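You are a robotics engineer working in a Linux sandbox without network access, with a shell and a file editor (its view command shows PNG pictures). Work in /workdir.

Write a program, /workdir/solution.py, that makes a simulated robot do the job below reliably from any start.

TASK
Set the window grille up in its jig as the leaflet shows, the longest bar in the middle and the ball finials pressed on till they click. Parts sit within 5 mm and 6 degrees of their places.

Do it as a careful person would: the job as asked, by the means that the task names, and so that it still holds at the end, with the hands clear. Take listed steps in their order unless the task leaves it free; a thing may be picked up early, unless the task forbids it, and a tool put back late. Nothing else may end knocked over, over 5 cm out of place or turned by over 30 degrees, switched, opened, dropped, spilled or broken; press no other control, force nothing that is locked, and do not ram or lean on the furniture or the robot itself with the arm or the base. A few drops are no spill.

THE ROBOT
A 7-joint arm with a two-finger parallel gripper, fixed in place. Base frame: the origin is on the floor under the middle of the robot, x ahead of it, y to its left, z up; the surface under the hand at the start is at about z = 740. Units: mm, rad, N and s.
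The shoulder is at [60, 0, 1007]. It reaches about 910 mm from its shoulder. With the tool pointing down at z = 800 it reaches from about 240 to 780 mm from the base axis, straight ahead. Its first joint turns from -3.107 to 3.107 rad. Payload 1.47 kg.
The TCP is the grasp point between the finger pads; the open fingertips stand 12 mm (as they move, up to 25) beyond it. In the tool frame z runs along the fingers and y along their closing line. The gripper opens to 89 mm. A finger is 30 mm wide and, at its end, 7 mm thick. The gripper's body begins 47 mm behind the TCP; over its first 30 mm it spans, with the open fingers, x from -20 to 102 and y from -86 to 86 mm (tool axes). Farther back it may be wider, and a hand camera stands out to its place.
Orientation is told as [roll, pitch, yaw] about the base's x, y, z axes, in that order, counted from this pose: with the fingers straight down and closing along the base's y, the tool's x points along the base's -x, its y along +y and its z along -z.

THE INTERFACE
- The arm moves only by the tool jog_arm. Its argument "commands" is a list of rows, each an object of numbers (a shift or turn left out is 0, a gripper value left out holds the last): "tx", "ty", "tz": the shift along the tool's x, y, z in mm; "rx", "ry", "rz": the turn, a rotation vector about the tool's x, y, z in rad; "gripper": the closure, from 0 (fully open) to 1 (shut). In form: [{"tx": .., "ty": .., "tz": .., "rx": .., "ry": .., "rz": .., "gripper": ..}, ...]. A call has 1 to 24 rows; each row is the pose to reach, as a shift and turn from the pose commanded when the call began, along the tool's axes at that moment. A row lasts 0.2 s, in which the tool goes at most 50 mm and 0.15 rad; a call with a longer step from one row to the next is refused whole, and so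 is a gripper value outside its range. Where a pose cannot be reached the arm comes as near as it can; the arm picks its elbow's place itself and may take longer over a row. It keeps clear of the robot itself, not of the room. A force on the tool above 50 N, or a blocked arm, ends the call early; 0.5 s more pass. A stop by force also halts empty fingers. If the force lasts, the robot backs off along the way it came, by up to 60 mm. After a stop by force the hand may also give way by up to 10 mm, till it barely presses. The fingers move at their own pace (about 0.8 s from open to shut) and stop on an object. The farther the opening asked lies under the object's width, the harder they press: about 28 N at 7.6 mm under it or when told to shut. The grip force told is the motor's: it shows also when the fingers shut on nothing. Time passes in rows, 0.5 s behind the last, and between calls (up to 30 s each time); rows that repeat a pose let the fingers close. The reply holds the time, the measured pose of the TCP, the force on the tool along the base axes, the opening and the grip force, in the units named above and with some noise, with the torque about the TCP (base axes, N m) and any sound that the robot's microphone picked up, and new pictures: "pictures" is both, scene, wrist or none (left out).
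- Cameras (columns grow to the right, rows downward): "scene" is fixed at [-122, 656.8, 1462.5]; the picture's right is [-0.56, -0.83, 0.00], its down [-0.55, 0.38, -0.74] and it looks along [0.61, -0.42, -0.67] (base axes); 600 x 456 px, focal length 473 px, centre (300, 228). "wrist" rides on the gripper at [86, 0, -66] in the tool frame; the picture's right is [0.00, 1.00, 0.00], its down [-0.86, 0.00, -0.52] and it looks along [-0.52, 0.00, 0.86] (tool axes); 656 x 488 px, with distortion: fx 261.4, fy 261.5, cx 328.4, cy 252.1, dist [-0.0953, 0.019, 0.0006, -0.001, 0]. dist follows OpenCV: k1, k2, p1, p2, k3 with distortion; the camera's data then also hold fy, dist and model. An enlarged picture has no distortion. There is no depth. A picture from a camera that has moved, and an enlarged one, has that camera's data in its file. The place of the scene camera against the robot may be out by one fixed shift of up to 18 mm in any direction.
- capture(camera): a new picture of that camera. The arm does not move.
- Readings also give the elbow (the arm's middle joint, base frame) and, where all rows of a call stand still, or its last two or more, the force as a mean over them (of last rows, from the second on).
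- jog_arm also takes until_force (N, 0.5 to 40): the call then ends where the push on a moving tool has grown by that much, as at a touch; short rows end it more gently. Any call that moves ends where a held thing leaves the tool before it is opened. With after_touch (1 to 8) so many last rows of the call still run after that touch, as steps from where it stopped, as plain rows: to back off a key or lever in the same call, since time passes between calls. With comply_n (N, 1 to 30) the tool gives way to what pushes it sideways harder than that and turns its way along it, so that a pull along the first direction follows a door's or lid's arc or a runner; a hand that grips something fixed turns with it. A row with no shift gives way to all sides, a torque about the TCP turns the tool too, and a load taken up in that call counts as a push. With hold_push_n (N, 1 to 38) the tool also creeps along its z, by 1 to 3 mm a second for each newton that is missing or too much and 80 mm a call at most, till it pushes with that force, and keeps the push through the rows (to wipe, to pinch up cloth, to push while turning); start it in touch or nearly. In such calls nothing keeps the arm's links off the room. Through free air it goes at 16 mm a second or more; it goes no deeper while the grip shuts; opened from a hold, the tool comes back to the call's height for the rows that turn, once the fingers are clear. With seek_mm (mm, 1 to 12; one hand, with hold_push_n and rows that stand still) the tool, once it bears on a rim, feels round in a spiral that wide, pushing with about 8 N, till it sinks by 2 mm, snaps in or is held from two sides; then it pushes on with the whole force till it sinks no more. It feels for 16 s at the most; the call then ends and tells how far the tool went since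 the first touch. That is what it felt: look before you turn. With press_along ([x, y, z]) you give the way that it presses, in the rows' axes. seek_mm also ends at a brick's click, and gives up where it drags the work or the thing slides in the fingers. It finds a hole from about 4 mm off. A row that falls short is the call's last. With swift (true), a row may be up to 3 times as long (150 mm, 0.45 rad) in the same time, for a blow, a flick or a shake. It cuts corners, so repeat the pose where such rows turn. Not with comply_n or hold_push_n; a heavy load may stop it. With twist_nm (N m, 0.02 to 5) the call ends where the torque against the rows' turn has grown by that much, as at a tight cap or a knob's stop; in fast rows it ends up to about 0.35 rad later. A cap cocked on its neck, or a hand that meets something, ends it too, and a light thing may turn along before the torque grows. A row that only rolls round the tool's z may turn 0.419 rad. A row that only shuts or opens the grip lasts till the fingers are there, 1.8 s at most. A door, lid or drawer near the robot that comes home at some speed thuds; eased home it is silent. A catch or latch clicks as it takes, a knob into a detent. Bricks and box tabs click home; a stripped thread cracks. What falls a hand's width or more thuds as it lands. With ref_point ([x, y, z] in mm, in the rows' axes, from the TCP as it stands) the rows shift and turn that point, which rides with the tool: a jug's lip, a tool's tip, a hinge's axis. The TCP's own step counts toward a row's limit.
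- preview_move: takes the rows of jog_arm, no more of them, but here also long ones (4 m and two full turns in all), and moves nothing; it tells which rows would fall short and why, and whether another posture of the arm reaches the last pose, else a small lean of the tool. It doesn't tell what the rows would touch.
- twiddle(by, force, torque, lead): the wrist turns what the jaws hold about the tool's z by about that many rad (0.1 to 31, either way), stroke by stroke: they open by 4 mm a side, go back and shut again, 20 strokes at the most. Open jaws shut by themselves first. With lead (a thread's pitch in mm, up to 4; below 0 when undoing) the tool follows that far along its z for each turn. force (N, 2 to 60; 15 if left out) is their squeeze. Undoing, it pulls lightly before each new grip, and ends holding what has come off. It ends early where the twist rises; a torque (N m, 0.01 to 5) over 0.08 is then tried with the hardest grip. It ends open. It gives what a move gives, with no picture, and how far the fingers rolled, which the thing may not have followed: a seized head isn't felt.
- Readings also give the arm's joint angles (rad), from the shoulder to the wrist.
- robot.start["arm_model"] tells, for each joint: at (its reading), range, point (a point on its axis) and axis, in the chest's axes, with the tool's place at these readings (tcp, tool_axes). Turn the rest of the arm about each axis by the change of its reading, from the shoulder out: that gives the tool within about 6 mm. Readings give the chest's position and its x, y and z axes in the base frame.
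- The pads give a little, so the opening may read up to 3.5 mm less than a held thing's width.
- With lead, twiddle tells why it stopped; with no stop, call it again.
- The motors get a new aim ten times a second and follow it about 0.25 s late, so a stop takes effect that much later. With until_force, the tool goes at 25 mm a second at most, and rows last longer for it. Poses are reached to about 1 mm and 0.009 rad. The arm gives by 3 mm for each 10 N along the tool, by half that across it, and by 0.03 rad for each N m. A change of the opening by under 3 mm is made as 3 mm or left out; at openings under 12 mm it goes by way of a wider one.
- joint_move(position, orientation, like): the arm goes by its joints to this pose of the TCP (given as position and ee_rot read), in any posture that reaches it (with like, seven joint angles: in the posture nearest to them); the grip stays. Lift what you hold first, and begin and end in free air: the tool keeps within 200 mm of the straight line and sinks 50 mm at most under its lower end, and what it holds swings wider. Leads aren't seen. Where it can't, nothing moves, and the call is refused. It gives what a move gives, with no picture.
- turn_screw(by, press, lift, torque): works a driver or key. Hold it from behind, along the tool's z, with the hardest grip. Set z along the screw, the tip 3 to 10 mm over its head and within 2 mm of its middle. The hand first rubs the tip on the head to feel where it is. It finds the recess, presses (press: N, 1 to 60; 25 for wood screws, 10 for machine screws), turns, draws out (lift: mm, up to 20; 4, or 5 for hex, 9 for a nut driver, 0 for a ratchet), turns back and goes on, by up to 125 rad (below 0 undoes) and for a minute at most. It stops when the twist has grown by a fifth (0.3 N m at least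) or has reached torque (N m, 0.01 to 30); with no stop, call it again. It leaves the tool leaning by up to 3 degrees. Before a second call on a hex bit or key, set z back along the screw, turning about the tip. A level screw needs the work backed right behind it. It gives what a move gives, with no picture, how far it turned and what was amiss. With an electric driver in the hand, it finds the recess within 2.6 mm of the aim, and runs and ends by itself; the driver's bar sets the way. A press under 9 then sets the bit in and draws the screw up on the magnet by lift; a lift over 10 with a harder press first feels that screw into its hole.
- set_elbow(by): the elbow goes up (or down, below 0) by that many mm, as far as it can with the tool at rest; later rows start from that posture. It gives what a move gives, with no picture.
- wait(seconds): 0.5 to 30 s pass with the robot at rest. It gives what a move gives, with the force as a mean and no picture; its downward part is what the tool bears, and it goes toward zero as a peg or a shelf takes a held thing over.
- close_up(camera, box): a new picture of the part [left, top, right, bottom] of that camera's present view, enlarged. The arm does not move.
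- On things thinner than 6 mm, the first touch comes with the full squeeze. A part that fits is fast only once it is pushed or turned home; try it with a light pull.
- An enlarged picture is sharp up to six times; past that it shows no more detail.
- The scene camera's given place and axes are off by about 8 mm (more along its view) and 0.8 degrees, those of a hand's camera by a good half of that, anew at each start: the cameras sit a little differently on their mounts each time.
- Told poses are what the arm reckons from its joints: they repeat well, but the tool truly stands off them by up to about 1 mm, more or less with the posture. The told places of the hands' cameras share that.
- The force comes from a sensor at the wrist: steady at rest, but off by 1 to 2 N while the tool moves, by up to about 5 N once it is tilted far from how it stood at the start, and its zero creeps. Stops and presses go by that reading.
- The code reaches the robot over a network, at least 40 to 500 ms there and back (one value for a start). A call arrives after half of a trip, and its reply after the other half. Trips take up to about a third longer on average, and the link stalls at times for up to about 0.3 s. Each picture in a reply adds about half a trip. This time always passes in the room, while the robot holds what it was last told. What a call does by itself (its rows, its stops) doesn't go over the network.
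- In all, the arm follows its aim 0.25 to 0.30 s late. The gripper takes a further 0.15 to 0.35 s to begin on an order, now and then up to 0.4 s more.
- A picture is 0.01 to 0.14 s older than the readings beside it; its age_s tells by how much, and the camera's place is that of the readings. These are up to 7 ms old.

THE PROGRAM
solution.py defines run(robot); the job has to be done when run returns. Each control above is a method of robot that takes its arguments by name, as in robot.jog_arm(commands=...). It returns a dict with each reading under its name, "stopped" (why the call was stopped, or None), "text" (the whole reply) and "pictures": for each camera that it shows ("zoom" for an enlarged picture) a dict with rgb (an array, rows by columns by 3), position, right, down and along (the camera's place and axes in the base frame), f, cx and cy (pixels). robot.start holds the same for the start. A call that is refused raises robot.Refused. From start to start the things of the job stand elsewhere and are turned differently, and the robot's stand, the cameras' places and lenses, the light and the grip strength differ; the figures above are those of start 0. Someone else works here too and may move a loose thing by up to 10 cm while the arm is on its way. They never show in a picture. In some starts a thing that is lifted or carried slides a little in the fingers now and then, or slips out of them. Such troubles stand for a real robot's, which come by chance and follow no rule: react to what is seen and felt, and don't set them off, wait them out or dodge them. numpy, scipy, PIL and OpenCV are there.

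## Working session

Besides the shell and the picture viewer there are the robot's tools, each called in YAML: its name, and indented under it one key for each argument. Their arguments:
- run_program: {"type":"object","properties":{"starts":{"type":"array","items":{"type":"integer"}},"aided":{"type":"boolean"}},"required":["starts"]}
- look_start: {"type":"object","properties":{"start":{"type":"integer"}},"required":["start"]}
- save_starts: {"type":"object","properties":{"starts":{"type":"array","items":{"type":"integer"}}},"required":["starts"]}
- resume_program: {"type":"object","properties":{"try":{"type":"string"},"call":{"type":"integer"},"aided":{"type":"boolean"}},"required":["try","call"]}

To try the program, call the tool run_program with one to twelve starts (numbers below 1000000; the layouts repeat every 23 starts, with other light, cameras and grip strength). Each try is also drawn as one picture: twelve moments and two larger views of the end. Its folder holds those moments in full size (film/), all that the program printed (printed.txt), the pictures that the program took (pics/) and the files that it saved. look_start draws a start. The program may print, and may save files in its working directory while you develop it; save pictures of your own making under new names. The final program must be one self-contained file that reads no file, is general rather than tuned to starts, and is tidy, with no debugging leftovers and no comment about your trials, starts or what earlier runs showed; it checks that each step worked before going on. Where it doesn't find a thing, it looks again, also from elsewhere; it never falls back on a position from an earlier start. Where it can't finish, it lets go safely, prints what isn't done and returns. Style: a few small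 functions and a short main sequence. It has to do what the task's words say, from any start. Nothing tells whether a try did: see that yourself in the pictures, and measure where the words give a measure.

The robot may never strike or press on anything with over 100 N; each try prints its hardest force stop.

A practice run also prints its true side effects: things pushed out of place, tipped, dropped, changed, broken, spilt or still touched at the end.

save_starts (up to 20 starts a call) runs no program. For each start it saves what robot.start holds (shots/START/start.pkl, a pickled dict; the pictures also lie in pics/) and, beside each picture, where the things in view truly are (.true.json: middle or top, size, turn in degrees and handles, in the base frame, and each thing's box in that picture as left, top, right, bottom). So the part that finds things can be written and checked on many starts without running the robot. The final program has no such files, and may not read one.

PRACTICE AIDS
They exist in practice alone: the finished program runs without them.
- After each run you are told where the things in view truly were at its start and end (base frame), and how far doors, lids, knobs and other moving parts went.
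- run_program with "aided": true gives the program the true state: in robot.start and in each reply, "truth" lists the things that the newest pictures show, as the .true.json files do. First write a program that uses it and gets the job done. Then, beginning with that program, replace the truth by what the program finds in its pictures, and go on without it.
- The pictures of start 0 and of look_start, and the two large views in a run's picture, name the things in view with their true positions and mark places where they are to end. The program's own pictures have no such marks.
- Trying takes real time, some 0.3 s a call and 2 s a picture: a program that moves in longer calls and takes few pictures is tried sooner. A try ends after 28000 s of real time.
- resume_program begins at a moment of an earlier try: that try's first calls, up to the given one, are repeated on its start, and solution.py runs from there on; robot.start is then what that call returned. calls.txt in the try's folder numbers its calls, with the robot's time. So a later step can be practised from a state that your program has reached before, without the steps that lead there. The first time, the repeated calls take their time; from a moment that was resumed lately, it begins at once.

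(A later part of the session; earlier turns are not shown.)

```bash
cd /workdir && ls && python an.py 035 2>&1 | head -100 && wc -l src/*.py
```

```text
__pycache__
an.py
b20.pkl
ba.py
build.sh
cal.pkl
dev
dev.cfg
dev_survey.py
e1.py
e10.py
e2.py
e3.py
e4.py
e5.py
e6.py
e7.py
e8.py
e9.py
ed.py
grid.py
hooks.py
kin.py
lg.py
lib.py
m2.py
meas.py
mont.py
mounts.pkl
o0.txt
o1.txt
pics
resume.txt
runs
sheet.py
shots
showtruth.py
solution.py
src
src_022
src_024
src_025
src_029
src_033
src_034
src_035
start0
t1.py
t10.py
t11.py
t12.py
t13.py
t14.py
t15.py
t16.py
t17.py
t18.py
t19.py
t2.py
t20.py
t21.py
t22.py
t23.py
t24.py
t25.py
t26.py
t27.py
t28.py
t29.py
t3.py
t30.py
t31.py
t32.py
t33.py
t34.py
t35.py
t36.py
t37.py
t38.py
t39.py
t4.py
t40.py
t41.py
t42.py
t43.py
t44.py
t45.py
t46.py
t47.py
t48.py
t49.py
t5.py
t50.py
t51.py
t52.py
t53.py
t54.py
t55.py
t56.py
t57.py
t58.py
t59.py
t6.py
t60.py
t61.py
t62.py
t7.py
t70.py
t71.py
t72.py
t73.py
t74.py
t75.py
t76.py
t77.py
t8.py
t9.py
v
x2.npy
x_seek.py
xlib.py
## 035_start46
354 find_urgent -> [('rail', '[-331.2 -100.3 27.9]')] | 383 rail lower -> False  | 412 short bar ~ jog_arm row 3: the held thing le z 969.7 F [0.5, -0.5, -0.8] op 0.0 | 414 TROUBLE in take the short bar has slipped out | 516 survey | 669 medium bar ~ jog_arm row 3: the held thing le z 993.3 F [0.2, -0.5, -0.8] op 0.0 | 671 TROUBLE in take the medium bar has slipped out | 744 survey | 933 sleeve ~ jog_arm row 5: the held thing le z 927.9 F [0.2, -0.7, -0.7] op 0.0 | 933 TROUBLE in put a move was cut short | 995 survey | 1441 TROUBLE in take the fingers do not get round the finial | 1509 TROUBLE in take the fingers do not get round the finial | 1617 TROUBLE in take the fingers do not get round the finial | 1644 TROUBLE in take the fingers do not get round the finial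 | 1671 TROUBLE in take the fingers do not get round the finial | 1739 TROUBLE in take the fingers do not get round the finial | 1767 TROUBLE in take the fingers do not get round the finial | 1819 TROUBLE in take the fingers do not get round the finial | 1887 TROUBLE in take the fingers do not get round the finial | 1915 TROUBLE in take the fingers do not get round the finial | 1967 TROUBLE in take the fingers do not get round the finial | 2034 TROUBLE in take the fingers do not get round the finial | 2061 TROUBLE in take the fingers do not get round the finial | 2090 TROUBLE in take the fingers do not get round the finial | 2147 TROUBLE in install a finial could not be set in its place | 2147 end 614 MB t=3741 cpu=564
## 035_start53
350 find_urgent -> [('finial', '[-162.1 -197. 10.]')] | 385 find_urgent -> [('finial', '[-162.2 -197.3 9.7]')] | 622 sleeve ~ jog_arm row 3: the held thing le z 877.4 F [-0.9, 1.0, 0.8] op 0.0 | 624 TROUBLE in take the sleeve has slipped out | 654 reject fit#81 ring m=0.09 d=[-0. -0. -0 | 695 survey | 825 REFUSED joint_move it found no way there; nothing moved | 850 TROUBLE in blocker the sleeve cannot be taken hold of | 998 rail hold#115 m=45/61/60/60/58/52/34 d=[-0.9 -0.1 4.2] r=[0. 3.3 0.] op=22.0  | 1107 ring ~ jog_arm row 19: the held thing l z 864.5 F [0.3, 0.5, 0.2] op 0.0 | 1107 TROUBLE in put a move was cut short | 1123 survey | 1205 ring hold#139 m=18/62/62/62/62/24/19 d=[0.7 -1. 4.5] r=[0.1 1. 0.1] op=46.1  | 1331 ring hold#156 m=64/65/65/69/67/62/56 d=[-2.5 -0.6 3.9] r=[0.2 -0. -0.1] op=15.9  | 1659 end 384 MB t=2783 cpu=304
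## 035_start54
362 find_urgent -> [('finial', '[-147.2 -165.5 9.6]')] | 397 find_urgent -> [('finial', '[-147.7 -165.7 9.2]')] | 679 REFUSED joint_move it found no way there; nothing moved | 933 ring hold#128 m=65/66/63/69/51/48/48 d=[-1.9 0.5 3.8] r=[0.1 0. -0.3] op=16.1  | 1103 finial hold#156 m=59/60/60/64/25/27/27 d=[-1.7 0.3 2.7] r=[-0.2 2.6 0.2] op=22.0  | 1110 seek  | 1111 finial ~ jog_arm row 4: it sank and bears z 957.5 F [-0.6, 0.6, 2.6] op 22.0 | 1196 finial hold#170 m=59/60/60/65/20/34/34 d=[-1.5 0.2 3.] r=[-0.4 3. 0.3] op=22.0  | 1203 seek  | 1204 finial ~ jog_arm row 4: it sank and bears z 982.5 F [-1.2, 0.3, 3.7] op 22.0 | 1278 end 335 MB t=2042 cpu=190
## 035_start55
836 ring hold#115 m=32/40/40/29/24/27/25/56/57/56/45/44/47/44/44/43/42/43/41/40/40/2 | 836 TROUBLE in put the ring does not go in as it is held | 844 ring hold#116 m=57/56/56/57/65/65/57 d=[-2.5 -0.1 11.6] r=[-0.3 0. 0.] op=16.0  | 851 ring lower -> False  | 855 ring hold#118 m=62/60/63/62/66/53/41 d=[-5.9 0.4 2.2] r=[-0. -0. -0.1] op=15.6  | 862 ring lower -> False  | 873 ring lower -> False  | 884 ring lower -> False  | 895 ring lower -> False  | 906 ring lower -> False  | 907 TROUBLE in put the ring does not go in | 909 lay_down  | 923 ring lower -> False  | 927 ring hold#130 m=52/55/51/52/54/54/46 d=[-2.6 0.2 -5.4] r=[-0. -0. -0.1] op=15.6  | 930 ring hold#131 m=50/47/45/48/45/52/55 d=[-4.1 0.4 17.5] r=[0.2 -0. -0.2] op=15.6  | 951 reject fit#133 ring m=0.14 d=[0.1 -0.1  | 951 survey | 1236 finial hold#178 m=56/58/53/50/15/20/19 d=[-0.4 -0. -0.8] r=[-5.1 1.2 -6.2] op=21.6 | 1269 finial hold#179 m=47/51/57/50/55/32/19 d=[0.3 -0. 0.4] r=[-4.3 2.9 -4.5] op=21.6  | 1276 seek  | 1277 finial ~ jog_arm row 4: it sank and bears z 982.9 F [-1.1, -1.0, 2.9] op 21.6 | 1406 finial ~ jog_arm row 3: the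 held thing le z 787.9 F [0.6, -0.7, 0.2] op 0.0 | 1409 TROUBLE in take the finial has slipped out | 1413 survey | 1489 finial hold#200 m=32/33/55/32/31/27/20 d=[0.1 -0.2 -0.9] r=[5.7 0.1 -11.8] op=22.0 | 1515 end 350 MB t=2414 cpu=233
## 035_start56
526 medium bar hold#60 m=70/73/67/74/63/64/63 d=[-3. 0.9 1.9] r=[0.1 0.6 0.1] op=10.0  | 1038 seek  | 1039 finial ~ jog_arm row 4: it sank and bears z 955.6 F [1.6, 0.9, 2.4] op 21.9 | 1125 seek  | 1126 finial ~ jog_arm row 4: it sank and bears z 981.2 F [1.1, 1.8, 2.7] op 21.9 | 1254 end 322 MB t=2185 cpu=193
## 035_start57
364 find_urgent -> [('finial', '[12.5 -91.6 10.9]')] | 396 find_urgent -> [('finial', '[13.1 -92. 10.4]')] | 410 finial ~ jog_arm row 3: the held thing le z 836.7 F [-2.7, 0.2, -2.0] op 0.0 | 412 TROUBLE in take the finial has slipped out | 466 survey | 919 ring hold#117 m=52/76/75/76/68/66/61 d=[-2.1 -0. 4.7] r=[0.3 -0. -0.4] op=16.0  | 952 ring ~ jog_arm row 13: the held thing l z 864.2 F [-0.9, 0.4, 0.4] op 0.0 | 952 TROUBLE in put a move was cut short | 970 survey | 1030 find_urgent -> [('finial', '[19.3 -90.2 22.]')] | 1054 TROUBLE in put the ring does not go in as it is held | 1120 find_urgent -> [('finial', '[19.5 -90.2 22.1]')] | 1184 ring ~ jog_arm row 12: the held thing l z 845.0 F [-0.7, 2.0, -0.1] op 19.5 | 1184 TROUBLE in put a move was cut short | 1188 survey | 1249 find_urgent -> [('finial', '[19.5 -90.2 22.1]')] | 1362 rail ~ jog_arm row 10: the held thing l z 853.9 F [-1.0, 1.1, 0.0] op 0.0 | 1362 TROUBLE in put a move was cut short | 1376 survey | 1434 reject fit#169 rail m=0.33 d=[-0. -0. 0 | 1434 survey | 1492 find_urgent -> [('finial', '[19.5 -90.2 22.1]')] | 1507 TROUBLE in blocker the rail cannot be taken hold of | 1570 find_urgent -> [('finial', '[19.5 -90.2 22.1]')] | 1585 TROUBLE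 in blocker the rail cannot be taken hold of | 1692 TROUBLE in blocker the rail cannot be taken hold of | 1758 TROUBLE in blocker the rail cannot be taken hold of | 1837 TROUBLE in blocker the rail cannot be taken hold of | 1928 reject fit#233 rail m=0.34 d=[0.1 0. -0 | 1928 survey | 1983 find_urgent -> [('finial', '[19.3 -90.1 22.1]')] | 1998 TROUBLE in blocker the rail cannot be taken hold of | 2062 find_urgent -> [('finial', '[19.3 -90.1 22.1]')] | 2077 TROUBLE in blocker the rail cannot be taken hold of | 2139 find_urgent -> [('finial', '[19.3 -90.1 22.1]')] | 2153 TROUBLE in blocker the rail cannot be taken hold of | 2245 find_urgent -> [('finial', '[19.3 -90.2 21.6]')] | 2260 TROUBLE in blocker the rail cannot be taken hold of | 2297 find_urgent -> [('finial', '[19.3 -90.2 21.6]')] | 2312 TROUBLE in blocker the rail cannot be taken hold of | 2348 find_urgent -> [('finial', '[19.3 -90.2 21.6]')] | 2363 TROUBLE in blocker the rail cannot be taken hold of | 2454 TROUBLE in install a rail could not be set in its place | 2454 end 392 MB t=4721 cpu=604
## 035_start58
348 find_urgent -> [('rail', '[-332.2 -110.3 26.]')] | 384 find_urgent -> [('rail', '[-332.4 -110.8 25.5]')] | 628 sleeve ~ jog_arm row 5: the held thing le z 877.0 F [-0.6, 0.5, -0.5] op 0.0 | 628 TROUBLE in put a move was cut short | 672 reject fit#82 ring m=0.19 d=[0. 0. -0.1 | 708 survey | 778 find_urgent -> [('ring', '[121.8 -72.1 6.7]')] | 828 sleeve ~ jog_arm row 3: the held thing le z 873.3 F [-0.6, -0.2, -1.6] op 0.0 | 829 sleeve ~ wait None heard: thud z 873.5 F [-0.6, -0.1, -1.4] op 0.0 | 830 TROUBLE in take the sleeve has slipped out | 857 survey | 906 survey | 953 find_urgent -> [('ring', '[121.8 -72.1 6.7]')] | 953 survey | 1000 survey | 1042 survey | 1090 survey | 1176 survey | 1228 reject fit#106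 sleeve m=0.17 d=[0. 0. 0 | 1228 survey | 1290 reject fit#107 sleeve m=0.20 d=[-0.1 0. | 1290 survey | 1340 survey | 1444 survey | 1488 survey | 1539 reject fit#112 sleeve m=0.22 d=[-0. 0.  | 1539 find_urgent -> [('ring', '[121.9 -72.4 6.6]')] | 1539 survey | 1599 reject fit#113 sleeve m=0.17 d=[-0. 0.1 | 1599 survey | 1649 survey | 1691 survey | 1796 survey | 1845 survey | 1892 find_urgent -> [('ring', '[121.8 -72.4 6.3]')] | 1892 survey | 1939 survey | 1986 survey | 2033 survey | 2220 survey | 2269 STOP survey | 2269 end 381 MB t=3743 cpu=405
## 035_start59
247  ~ joint_move the arm was blocked; the z 872.1 F [-0.5, -0.1, -0.4] op 88.8 | 247 TROUBLE in examine a move was cut short | 367 find_urgent -> [('finial', '[-90.9 -97.6 10.6]')] | 408 reject fit#36 medium bar m=0.28 d=[0. - | 408 survey | 476 find_urgent -> [('finial', '[-90.5 -97.4 10.]')] | 1232 REFUSED joint_move it found no way there; nothing moved | 1276 finial hold#177 m=46/46/47/73/70/40/42 d=[1. -0.9 0.8] r=[-5.7 0.3 7.9] op=21.6  | 1303 end 370 MB t=2139 cpu=199
   84 src/a_geom.py
  128 src/b_shapes.py
  156 src/bb_parts.py
  156 src/c_arm.py
  304 src/d_vision.py
  239 src/e_spot.py
  190 src/f_plan.py
  495 src/g_work.py
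   36 src/h_main.py
 1788 total
```

```bash
cd /workdir && cat src/g_work.py src/h_main.py
```

```text
# ---------------------------------------------------------------- handling the parts

SURE_MATCH, FAIR_MATCH = 0.45, 0.28
HOVER, MOST_SURVEYS = 32, 45


def spiral(step):
    """A small level shift that is a little wider and goes another way at each step."""
    return shift(*apply(turn('z', 137.5 * step), [np.sqrt(step), 0, 0]))


class Seat:
    """Where a part is to go: its pose against a guide, if there is one, and how far above that it may be let go."""

    def __init__(self, kind, T, guide=None, drop=4.0):
        self.kind, self.offset, self.guide, self.drop, self.part = kind, T, guide, drop, None

    @property
    def T(self):
        return self.guide.T @ self.offset if self.guide else self.offset

    def raised(self, height):
        return shift(*height * (self.guide.T[:3, 2] if self.guide else UP)) @ self.T

    def entry(self, terrain):
        """How far above its seat the part hangs free."""
        return terrain.depths(apply(self.T, self.kind.shape.skin))[:, 0].max() + 4


class Fitter:
    """Finds the parts, takes them and sets them in their seats; part is the one in the hand."""

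    def __init__(self, robot):
        self.arm, self.bench, self.part = Pilot(robot), None, None
        self.setbacks, self.surveys, self.urgent = 0, 0, []

    # Looking

    def tour(self, stops, terrain, mount):
        """Pictures from stops given as (bearing, distance, height, yaw, tilt) round the shoulder."""
        views = []
        for bearing, distance, height, yaw, tilt in stops:
            T = shift(*self.arm.kin.shoulder[:2]) @ turn('z', bearing) @ shift(distance, 0, height) @ hand(yaw, tilt)
            postures, costs = self.arm.rate([T], [self.arm.points], terrain)
            if np.isfinite(costs[0]):
                self.arm.go(T, postures[0], terrain)
                views.append(self.arm.view(mount))
        return views

    def survey(self):
        """Looks the whole bench over for all that is missing, from other places each time."""
        known, self.surveys = self.bench is not None, self.surveys + 1
        if self.surveys > MOST_SURVEYS:
            raise Trouble('looking further is of no use')
        terrain = self.bench.hazards() if known and not self.bench.missing(LEAFLET) else Terrain([], 950)
        mount, offset = (self.bench.mount, self.arm.luck.uniform(-12, 12)) if known else (np.eye(4), 0)
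        self.arm.spread(89, terrain)
        views = self.tour([(a + offset, 420, 1220, 0, 30) for a in (-40, 0, 40, 80)], terrain, mount)
        bench = self.bench or Bench(views, 740.0)
        bearings = [a + offset for a in range(132, -133, -12)
                    if bench.inset(apply(turn('z', a + offset), [520, 0, 0]) + self.arm.kin.shoulder) > 50]
        looks = itertools.cycle([(540, 1060, 35, 30), (370, 1060, 65, 15), (540, 1060, -35, 30), (370, 1060, -65, 15)])
        views += self.tour([(a, *look) for a, look in zip(bearings, looks)], terrain, mount)
        if not known:
            bench.gauge(views)
        bench.find(views, self.arm.scene)
        self.bench = bench

    def look(self, thing, bearing, slant):
        """A close picture of the thing, seen toward that bearing and so many degrees off the vertical."""
        sight = apply(turn('z', bearing) @ turn('y', -slant), -UP)
        self.arm.face(thing.middle, sight, 170 + 0.4 * thing.shape.size, self.bench.hazards(thing))
        return self.arm.view(self.bench.mount, np.r_[thing.points + 10, thing.points - 10])

    def examine(self, thing):
        """Takes the thing's exact pose from two close pictures; False if it is not there."""
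        outward = heading(thing.place - self.arm.kin.shoulder)
        self.arm.spread(89, self.bench.terrain())
        views = [self.look(thing, outward + side, 30) for side in (-55, 55)]
        thing.examined = (Evidence(thing, views, self.bench).weigh() > thing.kind.sure
                          and (thing.kind not in BARS or self.find_tenon(thing, views)))
        return thing.examined

    def find_tenon(self, bar, views):
        """Whether the bar's tenon is seen where it should be; a fallen bar may have it at the other end."""
        others, outward, still = self.bench.around(bar), heading(bar.place - self.arm.kin.shoulder), (0.01, 0.01, 0.01)
        if bar.socketed:
            return fit(Thing(TENON, bar.T), views, others, (0.7, 0.7, 1.5), still) > TENON.sure
        ends = [Thing(TENON, bar.T), Thing(TENON, bar.T @ shift(z=bar.shape.low[2] - 11) @ turn('x', 180))]
        matches = [fit(end, [self.look(end, outward + side, 20) for side in (-55, 55)], others, (1, 1, 6), still, end.T)
                   for end in ends]
        bar.T = ends[np.argmax(matches)].T
        return max(matches) > TENON.sure - 0.05

    def stock(self, kind, patience=4):
        """The unmounted things of a kind, each seen from close by; looks round again while any is missing."""
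        bench = self.bench
        pool = bench.loose if kind.grips else bench.fixtures
        for surveys in range(patience + 1):
            if surveys:
                self.survey()
            for thing in [thing for thing in pool if thing.kind is kind and not thing.examined]:
                if not self.examine(thing):
                    bench.dismiss(thing)
            if not bench.missing(kind):
                break
        things = [thing for thing in pool if thing.kind is kind]
        if not things:
            raise Trouble(f'no {kind.name} is to be found')
        return things

    def take_stock(self):
        """Finds all the parts and fixtures."""
        for kind in STOCK:
            if kind is not LEAFLET:
                with contextlib.suppress(Trouble):
                    self.stock(kind, 2)
        self.find_urgent()

    # Planning

    def placings(self, seat, holds, terrain, slack=0.0):
        """For each hold the cost, the part's spin and the posture of the best way into the seat."""
        ways = [(k, spin, drop, shift(z=drop) @ T) for k, hold in enumerate(holds)
                for spin, T in zip(seat.kind.spins, seat.T @ seat.kind.spins @ inverse(hold.held))
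                if T[2, 2] < -0.25 and (drop := hold.shortfall(T, terrain)) <= seat.drop + slack]
        entry = seat.entry(terrain)
        postures, costs = self.arm.rate([way[3] for way in ways], [holds[way[0]].points for way in ways], terrain,
                                        entry + HOVER)
        best, foot = [(np.inf, None, None)] * len(holds), Thing(seat.kind, seat.T).foot
        for (k, spin, drop, T), q, cost in zip(ways, postures, costs):
            sight = np.linspace((T @ self.arm.camera)[:3, 3], foot, 40) + UP * (entry + 12)
            cost += 2 * np.sqrt(drop) + 3 * max(T[2, 0] - 0.3, 0) + 3 * (terrain.depths(sight)[:, 1] > 0).any()
            best[k] = min(best[k], (cost, spin, q), key=lambda way: way[0])
        return best

    def takings(self, thing, more=(), without=()):
        """Ways to take hold of the thing, as (cost, thing, grip, the tool's pose, posture)."""
        terrain, ways, parts = self.bench.terrain(more, [thing, *without]), [], thing.T @ thing.kind.spins
        for grip in thing.kind.grips:
            tools = parts @ inverse(grip.held)
            askew = np.abs(np.arccos(parts[:, 2, 2].clip(-1, 1)) - np.arccos(grip.attitude[2, 2]))
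            level = np.abs(tools[:, 2, 1]) < np.abs(tools[:, 2, 1]).min() + np.maximum(1.2 * askew, 0.12)
            for T in tools[level & ((askew < 0.9) | thing.fallen) & (tools[:, 2, 2] < -0.25)]:
                if (drop := grip.shortfall(T, terrain)) < 3 and (not thing.fallen or grip.clears(thing, T)):
                    ways.append((grip, drop, shift(z=drop) @ T))
        postures, costs = self.arm.rate([way[2] for way in ways], [way[0].points for way in ways], terrain, 70)
        return [(cost + grip.cost + drop / 2, thing, grip, T, q)
                for (grip, drop, T), q, cost in zip(ways, postures, costs) if np.isfinite(cost)]

    def plans(self, takings, seat):
        """Those of the takings that bring the part into the seat, best first."""
        grips = list(dict.fromkeys(way[2] for way in takings))
        terrain = self.bench.terrain(without=[way[1] for way in takings])
        onward = {grip: way[0] for grip, way in zip(grips, self.placings(seat, grips, terrain))}
        plans = [(cost + onward[way[1]] + self.arm.luck.uniform(0, self.setbacks) - 5 * (way[0] in self.urgent), *way)
                 for cost, *way in takings if np.isfinite(onward[way[1]])]
        return sorted(plans, key=lambda plan: plan[0])

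    def stopover(self, takings, rests):
        """The best of the takings that bring the part to the first of these rests that it can get to, and its seat."""
        for rest in rests:
            if plans := self.plans(takings, seat := Seat(rest.kind, rest.T, drop=7 if rest.kind is RAIL else 4)):
                return plans[0][1:], seat
        raise Trouble('a part cannot be taken hold of')

    def aside(self, thing):
        """A way to take the thing to a clear patch of the bench, and its seat there."""
        return self.stopover(self.takings(thing), self.bench.free_rests(thing.kind, self.arm.kin.shoulder))

    def regrip(self, takings, seat):
        """The best of the takings to set the part down so that another grip brings it into the seat, and where."""
        rests = self.bench.free_rests(seat.kind, self.arm.kin.shoulder)
        later = self.plans([way for rest in rests[:24] for way in self.takings(rest)], seat)
        return self.stopover(takings, dict.fromkeys([plan[1] for plan in later] + rests))

    def blocker(self, things):
        """A loose part that keeps the fingers from one of the things."""
        for thing, other in itertools.product(things, self.bench.loose):
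            near = other is not thing and cdist(thing.points, other.points).min() < 40
            if near and self.takings(thing, without=[other]) and self.examine(other):
                return other
        raise Trouble(f'the {things[0].kind.name} cannot be taken hold of')

    def choose(self, things, seat):
        """A way to take a part, and where to: into the seat, else onto the bench for a better grip or for room."""
        things = ([thing for thing in things if np.linalg.norm((thing.T - seat.T)[:2, 3]) < 25]
                  or [thing for thing in things if thing.fallen and self.setbacks < 6] or things)
        takings = [way for thing in things for way in self.takings(thing)]
        if plans := self.plans(takings, seat):
            return plans[0][1:], seat
        with contextlib.suppress(Trouble):
            return self.regrip(takings, seat) if takings else self.aside(self.blocker(things))
        self.drag(things[self.setbacks % len(things)])
        raise Trouble(f'the {seat.kind.name} could not be taken where it lay')

    def find_urgent(self):
        """Notes the parts that can be got at now, but hardly once the bars stand in the jig."""
        bars = [thing for thing in self.bench.loose if thing.kind in BARS]
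        grille = [Thing(GRILLE, self.stock(JIG)[0].T)]
        self.urgent = [thing for thing in self.bench.loose if thing not in bars
                       and (later := len(self.takings(thing, grille, bars))) < 4 and len(self.takings(thing)) > later]

    # Handling

    def take(self, thing, hold, T, q):
        """Takes hold of the thing with the tool at T and lifts it clear."""
        arm, bench, terrain = self.arm, self.bench, self.bench.terrain()
        arm.spread(hold.width + SLACK, terrain)
        arm.go(shift(z=55) @ T, q, terrain)
        before, thing.examined = thing.T, False
        view = arm.view(bench.mount, thing.points)
        yaw = min(3, 200 / thing.shape.size)
        if fit(thing, [view], bench.around(thing), (1.5, 1.5, 0.4), (0.5, 0.5, yaw)) < 0.85 * thing.kind.sure:
            thing.T = before
            raise Trouble(f'the {thing.kind.name} is not where it was')
        T = thing.T @ inverse(before) @ T
        arm.settle(shift(z=arm.at[2, 3] - T[2, 3]) @ T)
        arm.jog(shift(z=T[2, 3] - arm.at[2, 3]) @ arm.aim, 20, until_force=6)
        if arm.at[2, 3] > T[2, 3] + 2:
            raise Trouble(f'the fingers do not get round the {thing.kind.name}')
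        arm.set_fingers(0)
        if not self.grips(hold.width):
            arm.set_fingers(hold.width + SLACK)
            bench.dismiss(thing)
            raise Trouble(f'the fingers missed the {thing.kind.name}')
        bench.loose.remove(thing)
        self.part, self.origin, self.taken_at = thing, Seat(thing.kind, thing.T, drop=12), (T, q)
        self.hold = Hold(hold.held, hold.width)
        self.carry(inverse(arm.at) @ thing.T)
        arm.jog(shift(z=10) @ arm.aim, 25)
        arm.rise(bench.terrain())
        self.check_hold(arm.view(bench.mount, apply(arm.at, arm.load)))

    def drag(self, thing):
        """Draws a part toward the open with the shut fingertips pressed on its top."""
        arm, terrain, points = self.arm, self.bench.terrain(without=[thing]), thing.points
        ways = [apply(turn('z', yaw), [40, 0, 0]) for yaw in range(0, 360, 30)]
        way = min(ways, key=lambda way: self.bench.hindrance(thing, way, terrain) + arm.luck.uniform(0, 0.1))
        poses = [shift(*top) @ hand(yaw, tilt) @ shift(15 * np.sign(tilt), 0, -fingertip(0))
                 for top in points[points[:, 2] > points[:, 2].max() - 2][:12]
                 for yaw in range(0, 360, 30) for tilt in (-30, 0, 30)]
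        shut = hand_points(0, 0)[::2]
        postures, costs = arm.rate(poses, [np.r_[shut, shut + way @ T[:3, :3]] for T in poses], terrain, 70)
        if np.isfinite(costs.min()) and not thing.socketed:
            T, terrain = poses[costs.argmin()], self.bench.terrain()
            arm.spread(0, terrain)
            arm.go(shift(z=20) @ T, postures[costs.argmin()], terrain)
            arm.jog(shift(z=-6) @ T, 20, until_force=5)
            arm.jog(shift(z=-2.5) @ arm.aim, 10)
            arm.jog(shift(*way) @ arm.aim, 25, until_force=20)
            thing.T = shift(*way) @ thing.T

    def grips(self, width):
        return width - 4.5 < self.arm.opening < width + 6

    def carry(self, held):
        self.hold.held, self.arm.load = held, apply(held, self.part.shape.sample)

    def check_hold(self, *views):
        """Makes sure that the part is still in the fingers, and takes its pose there from the views."""
        part, at = self.part, self.arm.at
        views, roll, pads = [view.carried(at) for view in views], 4 if part.kind is FINIAL else 0.3, at @ shift(z=14)

        def guess(play, doubt, jolt=np.eye(4)):
            thing, swing = Thing(part.kind, jolt @ at @ self.hold.held), play * np.clip(200 / part.shape.size, 1, 3)
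            return fit(thing, views, self.bench.things, (play, 0.5, play), (roll, swing, roll), pads) - doubt, thing.T

        if not self.grips(self.hold.width):
            raise Trouble(f'the {part.kind.name} has slipped out')
        guesses = [guess(0.4, 0), guess(1.5, 0.025), guess(6, 0.06)]
        guesses += [guess(2, 0.035, shift(z=-slide)) for slide in (6, 12, 18, 24)]
        if max(match for match, _ in guesses) < SURE_MATCH:
            guesses += [guess(5, 0.1, pads @ turn('y', angle) @ inverse(pads)) for angle in range(-90, 91, 10)]
        match, T = max(guesses, key=lambda entry: entry[0])
        if match < FAIR_MATCH:
            raise Trouble(f'the {part.kind.name} is not seen in the fingers')
        spun = np.degrees(twist(at @ self.hold.held, T)[5]) if part.kind in (SLEEVE, RING, FINIAL) else 0
        part.T = T @ turn('z', -spun)
        self.carry(inverse(at) @ part.T)

    def poised(self, seat, spin, height):
        """The tool's pose, close to the present one, that holds the part so high over its seat."""
        T = seat.raised(height) @ spin @ inverse(self.hold.held)
        if np.linalg.norm(rotvec(self.arm.aim[:3, :3].T @ T[:3, :3])) > 0.4:
            raise Trouble(f'the {seat.kind.name} has turned in the fingers')
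        return T

    def line_up(self, seat, spin, height):
        """Looks at the part and at its guide from two heights over the seat, until they are seen to be in line."""
        arm, guide, views = self.arm, seat.guide, []
        home = guide and guide.T
        for above in (HOVER, 12, 22, 6):
            before = self.poised(seat, spin, height + above)
            arm.jog(before, 80)
            target = seat.raised(height - 30)[:3, 3] + [[-15], [15]]
            views = views[-1:] + [arm.view(self.bench.mount, np.r_[apply(arm.at, arm.load), target])]
            self.check_hold(*views)
            if len(views) < 2:
                continue
            if guide:
                guide.T, lean = home, 0.8 if guide.kind in BARS else 0.05
                if fit(guide, views, self.bench.around(guide) + [self.part], (0.8, 0.8, 0.3), (lean, lean, 0.2),
                       shift(*guide.foot)) < FAIR_MATCH:
                    guide.T = home
            after = self.poised(seat, spin, height + above)
            if np.linalg.norm(apply(after, arm.load) - apply(before, arm.load), axis=1).max() < 5:
                return

    def lower(self, T, engaged):
        """Lowers the tool to T, feeling round where it sticks less than engaged mm from there.

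        False if the part does not get there, nor so far in that it cannot but follow its guide when let go.
        """
        arm = self.arm
        bias, lowest, pecks = inverse(arm.at) @ arm.aim, np.inf, 0
        while pecks < 8:
            aside = spiral(max(pecks - 1, 0))
            if pecks > 1:
                arm.jog(shift(z=2) @ arm.aim, 20)
                arm.jog(aside @ shift(z=arm.at[2, 3] - T[2, 3]) @ T @ bias, 20)
            arm.jog(aside @ shift(z=-1.5) @ T @ bias, 15, until_force=14 if pecks else 7)
            left = arm.at[2, 3] - T[2, 3]
            if left < 3 or not self.grips(self.hold.width) or (pecks and left > engaged):
                break
            pecks, lowest = 1 if left < lowest - 5 else pecks + 1, min(lowest, left)
        if left >= 3 and self.part.kind is FINIAL and self.grips(self.hold.width):
            arm.seek()
        return arm.at[2, 3] - T[2, 3] < np.clip(engaged - 11, 3, 22) and self.grips(self.hold.width)

    def press(self, clicks):
        """Presses down until the count of clicks heard has passed that number; False if it does not."""
        arm, start, calm = self.arm, self.arm.aim, self.arm.force[2]
        while arm.clicks == clicks and arm.force[2] - calm < 39 and start[2, 3] - arm.aim[2, 3] < 26:
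            arm.jog(shift(z=-2.5) @ arm.aim, 10)
        arm.jog(start, 20)
        return arm.clicks > clicks

    def put(self, seat):
        """Sets the held part in the seat, a finial until it clicks, and takes the hand away."""
        arm, terrain, clicks = self.arm, self.bench.terrain(), self.arm.clicks
        cost, spin, q = self.placings(seat, [self.hold], terrain, 2)[0]
        if not np.isfinite(cost):
            raise Trouble(f'the {seat.kind.name} does not go in as it is held')
        entry, snaps = seat.entry(terrain), seat.kind is FINIAL and seat.guide
        arm.go(seat.raised(entry + HOVER) @ spin @ inverse(self.hold.held), q, terrain)
        for attempt in range(6):
            self.line_up(seat, spin, entry)
            T = self.poised(seat, spin, 0)
            drop = max(self.hold.shortfall(T, terrain), 2.0 if snaps else 0)
            if drop > seat.drop + 3:
                raise Trouble(f'the {seat.kind.name} does not go in as it is held')
            arm.settle(spiral(attempt) @ self.poised(seat, spin, entry))
            if self.lower(spiral(attempt) @ shift(z=drop) @ T, entry - drop - 9) and (not snaps or self.press(clicks)):
                return self.let_go(seat.T)
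            arm.jog(shift(z=T[2, 3] + entry - arm.at[2, 3] + 5) @ arm.aim, 30)
        raise Trouble(f'the {seat.kind.name} does not go in')

    def let_go(self, T):
        """Opens the fingers, leaving the part at about this pose."""
        self.arm.jog(shift(z=max(self.arm.at[2, 3] - self.arm.aim[2, 3], 0)) @ self.arm.aim, 20)
        self.arm.set_fingers(self.hold.width + SLACK)
        self.part.T, self.part.examined = T, False
        self.bench.loose.append(self.part)
        self.part, self.arm.load = None, np.zeros((0, 3))
        self.arm.rise(self.bench.terrain())

    def lay_down(self):
        """Lays the held part on a clear patch of the bench."""
        terrain = self.bench.terrain()
        for rest in self.bench.free_rests(self.part.kind, self.arm.kin.shoulder):
            if np.isfinite(self.placings(seat := Seat(rest.kind, rest.T, drop=10), [self.hold], terrain)[0][0]):
                return self.put(seat)

    def feel_down(self):
        """Lowers a part that may hang askew in the fingers by feel, if possible to where it was taken."""
        arm, terrain, (T, q) = self.arm, self.bench.terrain(), self.taken_at
        arm.load = np.vstack([apply(turn('y', angle), arm.load[::6]) for angle in range(-90, 91, 15)])
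        with contextlib.suppress(Trouble):
            arm.go(shift(z=max(terrain.headroom(apply(T, arm.points)), 0)) @ T, q, terrain)
        arm.jog(shift(z=T[2, 3] + 3 - arm.aim[2, 3]) @ arm.aim, 25, until_force=6)
        self.let_go(self.origin.T)

    def recover(self):
        """Frees the hand after trouble: a part that is still held goes back where it came from, or on the bench."""
        for way_out in (lambda: self.put(self.origin), self.lay_down, self.feel_down):
            self.arm.pause()
            if self.part and self.arm.opening > 5:
                with contextlib.suppress(Trouble):
                    self.arm.rise(self.bench.terrain())
                    way_out()
        if self.part:
            self.arm.set_fingers(self.hold.width + 2 * SLACK)
        self.part, self.arm.load = None, np.zeros((0, 3))

    def review(self, radius):
        """Looks anew at the loose parts within this radius of the last work, and for all that is missing."""
        for thing in self.bench.loose * (self.arm.scene is not None):
            if np.linalg.norm((thing.place - self.arm.scene)[:2]) < radius and not self.examine(thing):
                self.bench.dismiss(thing)
        self.take_stock()

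    @contextlib.contextmanager
    def attempt(self, seat=None):
        """Guards a try: after trouble the hand is freed, and what may have been upset is looked at again."""
        try:
            yield
        except Trouble as trouble:
            print(f'Trying again: {trouble}.')
            self.setbacks += 1
            with contextlib.suppress(Trouble):
                self.recover()
                if seat:
                    self.search_seat(seat)
                self.review(250 if self.setbacks % 3 else np.inf)

    def sits(self, thing, seat):
        """Whether the thing is seen to sit in its seat."""
        jig = self.stock(JIG)[0]
        outward = heading(jig.T[:3, 1] * np.sign(jig.T[:3, 1] @ (jig.place - self.arm.kin.shoulder)))
        self.arm.spread(89, self.bench.terrain())
        views, lean = [], min(2.5, 200 / thing.shape.size)
        for side, slant in ((20, 50), (-35, 45), (60, 35)):
            views.append(self.look(Thing(seat.kind, seat.T), outward + side, slant))
            thing.T = seat.T
            match = fit(thing, views, self.bench.around(thing), (1.5, 1.5, 2.5), (lean, lean, lean))
            off = np.abs(thing.points - apply(seat.T, thing.shape.sample)).max(0)
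            _, coloured = Evidence(thing, views, self.bench).sight(thing)
            if match > FAIR_MATCH and coloured > 0.25 and off[2] < 3.5 and off[:2].max() < 5.5:
                thing.T = seat.T
                fit(thing, views, self.bench.around(thing), (1.2, 1.2, 0.2), (0.01, 0.01, lean / 2))
                return True
        return False

    def trace(self, thing, seat):
        """Looks along the way into the seat for a part that may not have arrived there."""
        for height in np.arange(0, seat.drop, 15):
            thing.T = seat.raised(height)
            if self.examine(thing):
                return True
        self.bench.dismiss(thing)

    def accept(self, thing, seat):
        """Counts the part as mounted if it sits in the seat, and tells whether it does."""
        if not self.sits(thing, seat):
            self.trace(thing, seat)
            return False
        self.bench.loose.remove(thing)
        self.bench.mounted.append(thing)
        seat.part = thing
        return True

    def search_seat(self, seat):
        """Looks whether a part that was lost over the seat has fallen into it; a finial is yet to be pressed."""
        if self.bench.missing(seat.kind) and np.linalg.norm((self.arm.scene - seat.T[:3, 3])[:2]) < 80:
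            self.bench.loose.append(thing := Thing(seat.kind, seat.T))
            if self.trace(thing, seat) and seat.kind is not FINIAL:
                self.accept(thing, seat)

    def make_room(self):
        """Moves the parts that the grille would wall in to the open bench."""
        self.setbacks = 0
        for _ in range(8):
            with self.attempt():
                self.take_stock()
                if not self.urgent:
                    return
                way, seat = self.aside(self.urgent[self.setbacks % len(self.urgent)])
                self.take(*way)
                self.put(seat)

    def confirm(self, seat):
        """Looks whether the part is still in its seat, and sets one there anew if it is not."""
        if seat.part in self.bench.mounted and not self.sits(seat.part, seat):
            self.bench.mounted.remove(seat.part)
        if seat.part not in self.bench.mounted:
            self.install(seat)

    def install(self, seat, supports=()):
        """Brings a part of the right kind into the seat, trying again after any trouble; returns the part."""
        self.setbacks = 0
        for _ in range(12):
            with self.attempt(seat):
                for support in supports:
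                    self.confirm(support)
                (thing, *way), goal = self.choose(self.stock(seat.kind), seat)
                self.take(thing, *way)
                self.put(goal)
                if goal is seat and not self.accept(thing, seat):
                    raise Trouble(f'the {seat.kind.name} does not sit in its place')
            if seat.part in self.bench.mounted:
                return seat.part
        raise Trouble(f'a {seat.kind.name} could not be set in its place')


# ---------------------------------------------------------------- the job

def build(fitter):
    """The leaflet's steps, in their order."""
    fitter.survey()
    fitter.take_stock()
    jig = fitter.stock(JIG)[0]
    base = fitter.install(Seat(RAIL, shift(z=JIG_TOP + 4), jig))
    fitter.make_room()
    bars = {}
    for k, kind in ((0, SHORT_BAR), (4, SHORT_BAR), (1, MEDIUM_BAR), (3, MEDIUM_BAR), (2, LONG_BAR)):
        top = SOCKET_FLOOR - kind.shape.low[2]
        bars[k] = fitter.install(Seat(kind, shift(STATIONS[k], 0, top - JIG_TOP - 4), base))
    for k in (0, 2, 4):
        foot = bars[k].shape.low[2] - SOCKET_FLOOR
        fitter.install(Seat(SLEEVE, shift(z=foot + JIG_TOP + 38), bars[k], drop=85))
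    middle = fitter.install(Seat(RAIL, base.T @ shift(z=68), drop=55))
    rings = [Seat(RING, shift(x, 0, 27) @ turn('x', 90), middle) for x in STATIONS[:4] + PITCH / 2]
    for seat in rings:
        fitter.install(seat)
    fitter.install(Seat(RAIL, base.T @ shift(z=122), drop=15), supports=rings)
    for k in (0, 4, 1, 3, 2):
        fitter.install(Seat(FINIAL, shift(z=12), bars[k]))


def run(robot):
    fitter = Fitter(robot)
    try:
        build(fitter)
    except Trouble as trouble:
        mounted = [thing.kind for thing in fitter.bench.mounted] if fitter.bench else []
        left = [f'{count - mounted.count(kind)} x {kind.name}' for kind, count in STOCK.items()
                if kind.grips and mounted.count(kind) < count]
        print(f'Stopped, as {trouble}. Not mounted: {", ".join(left)}.')
```

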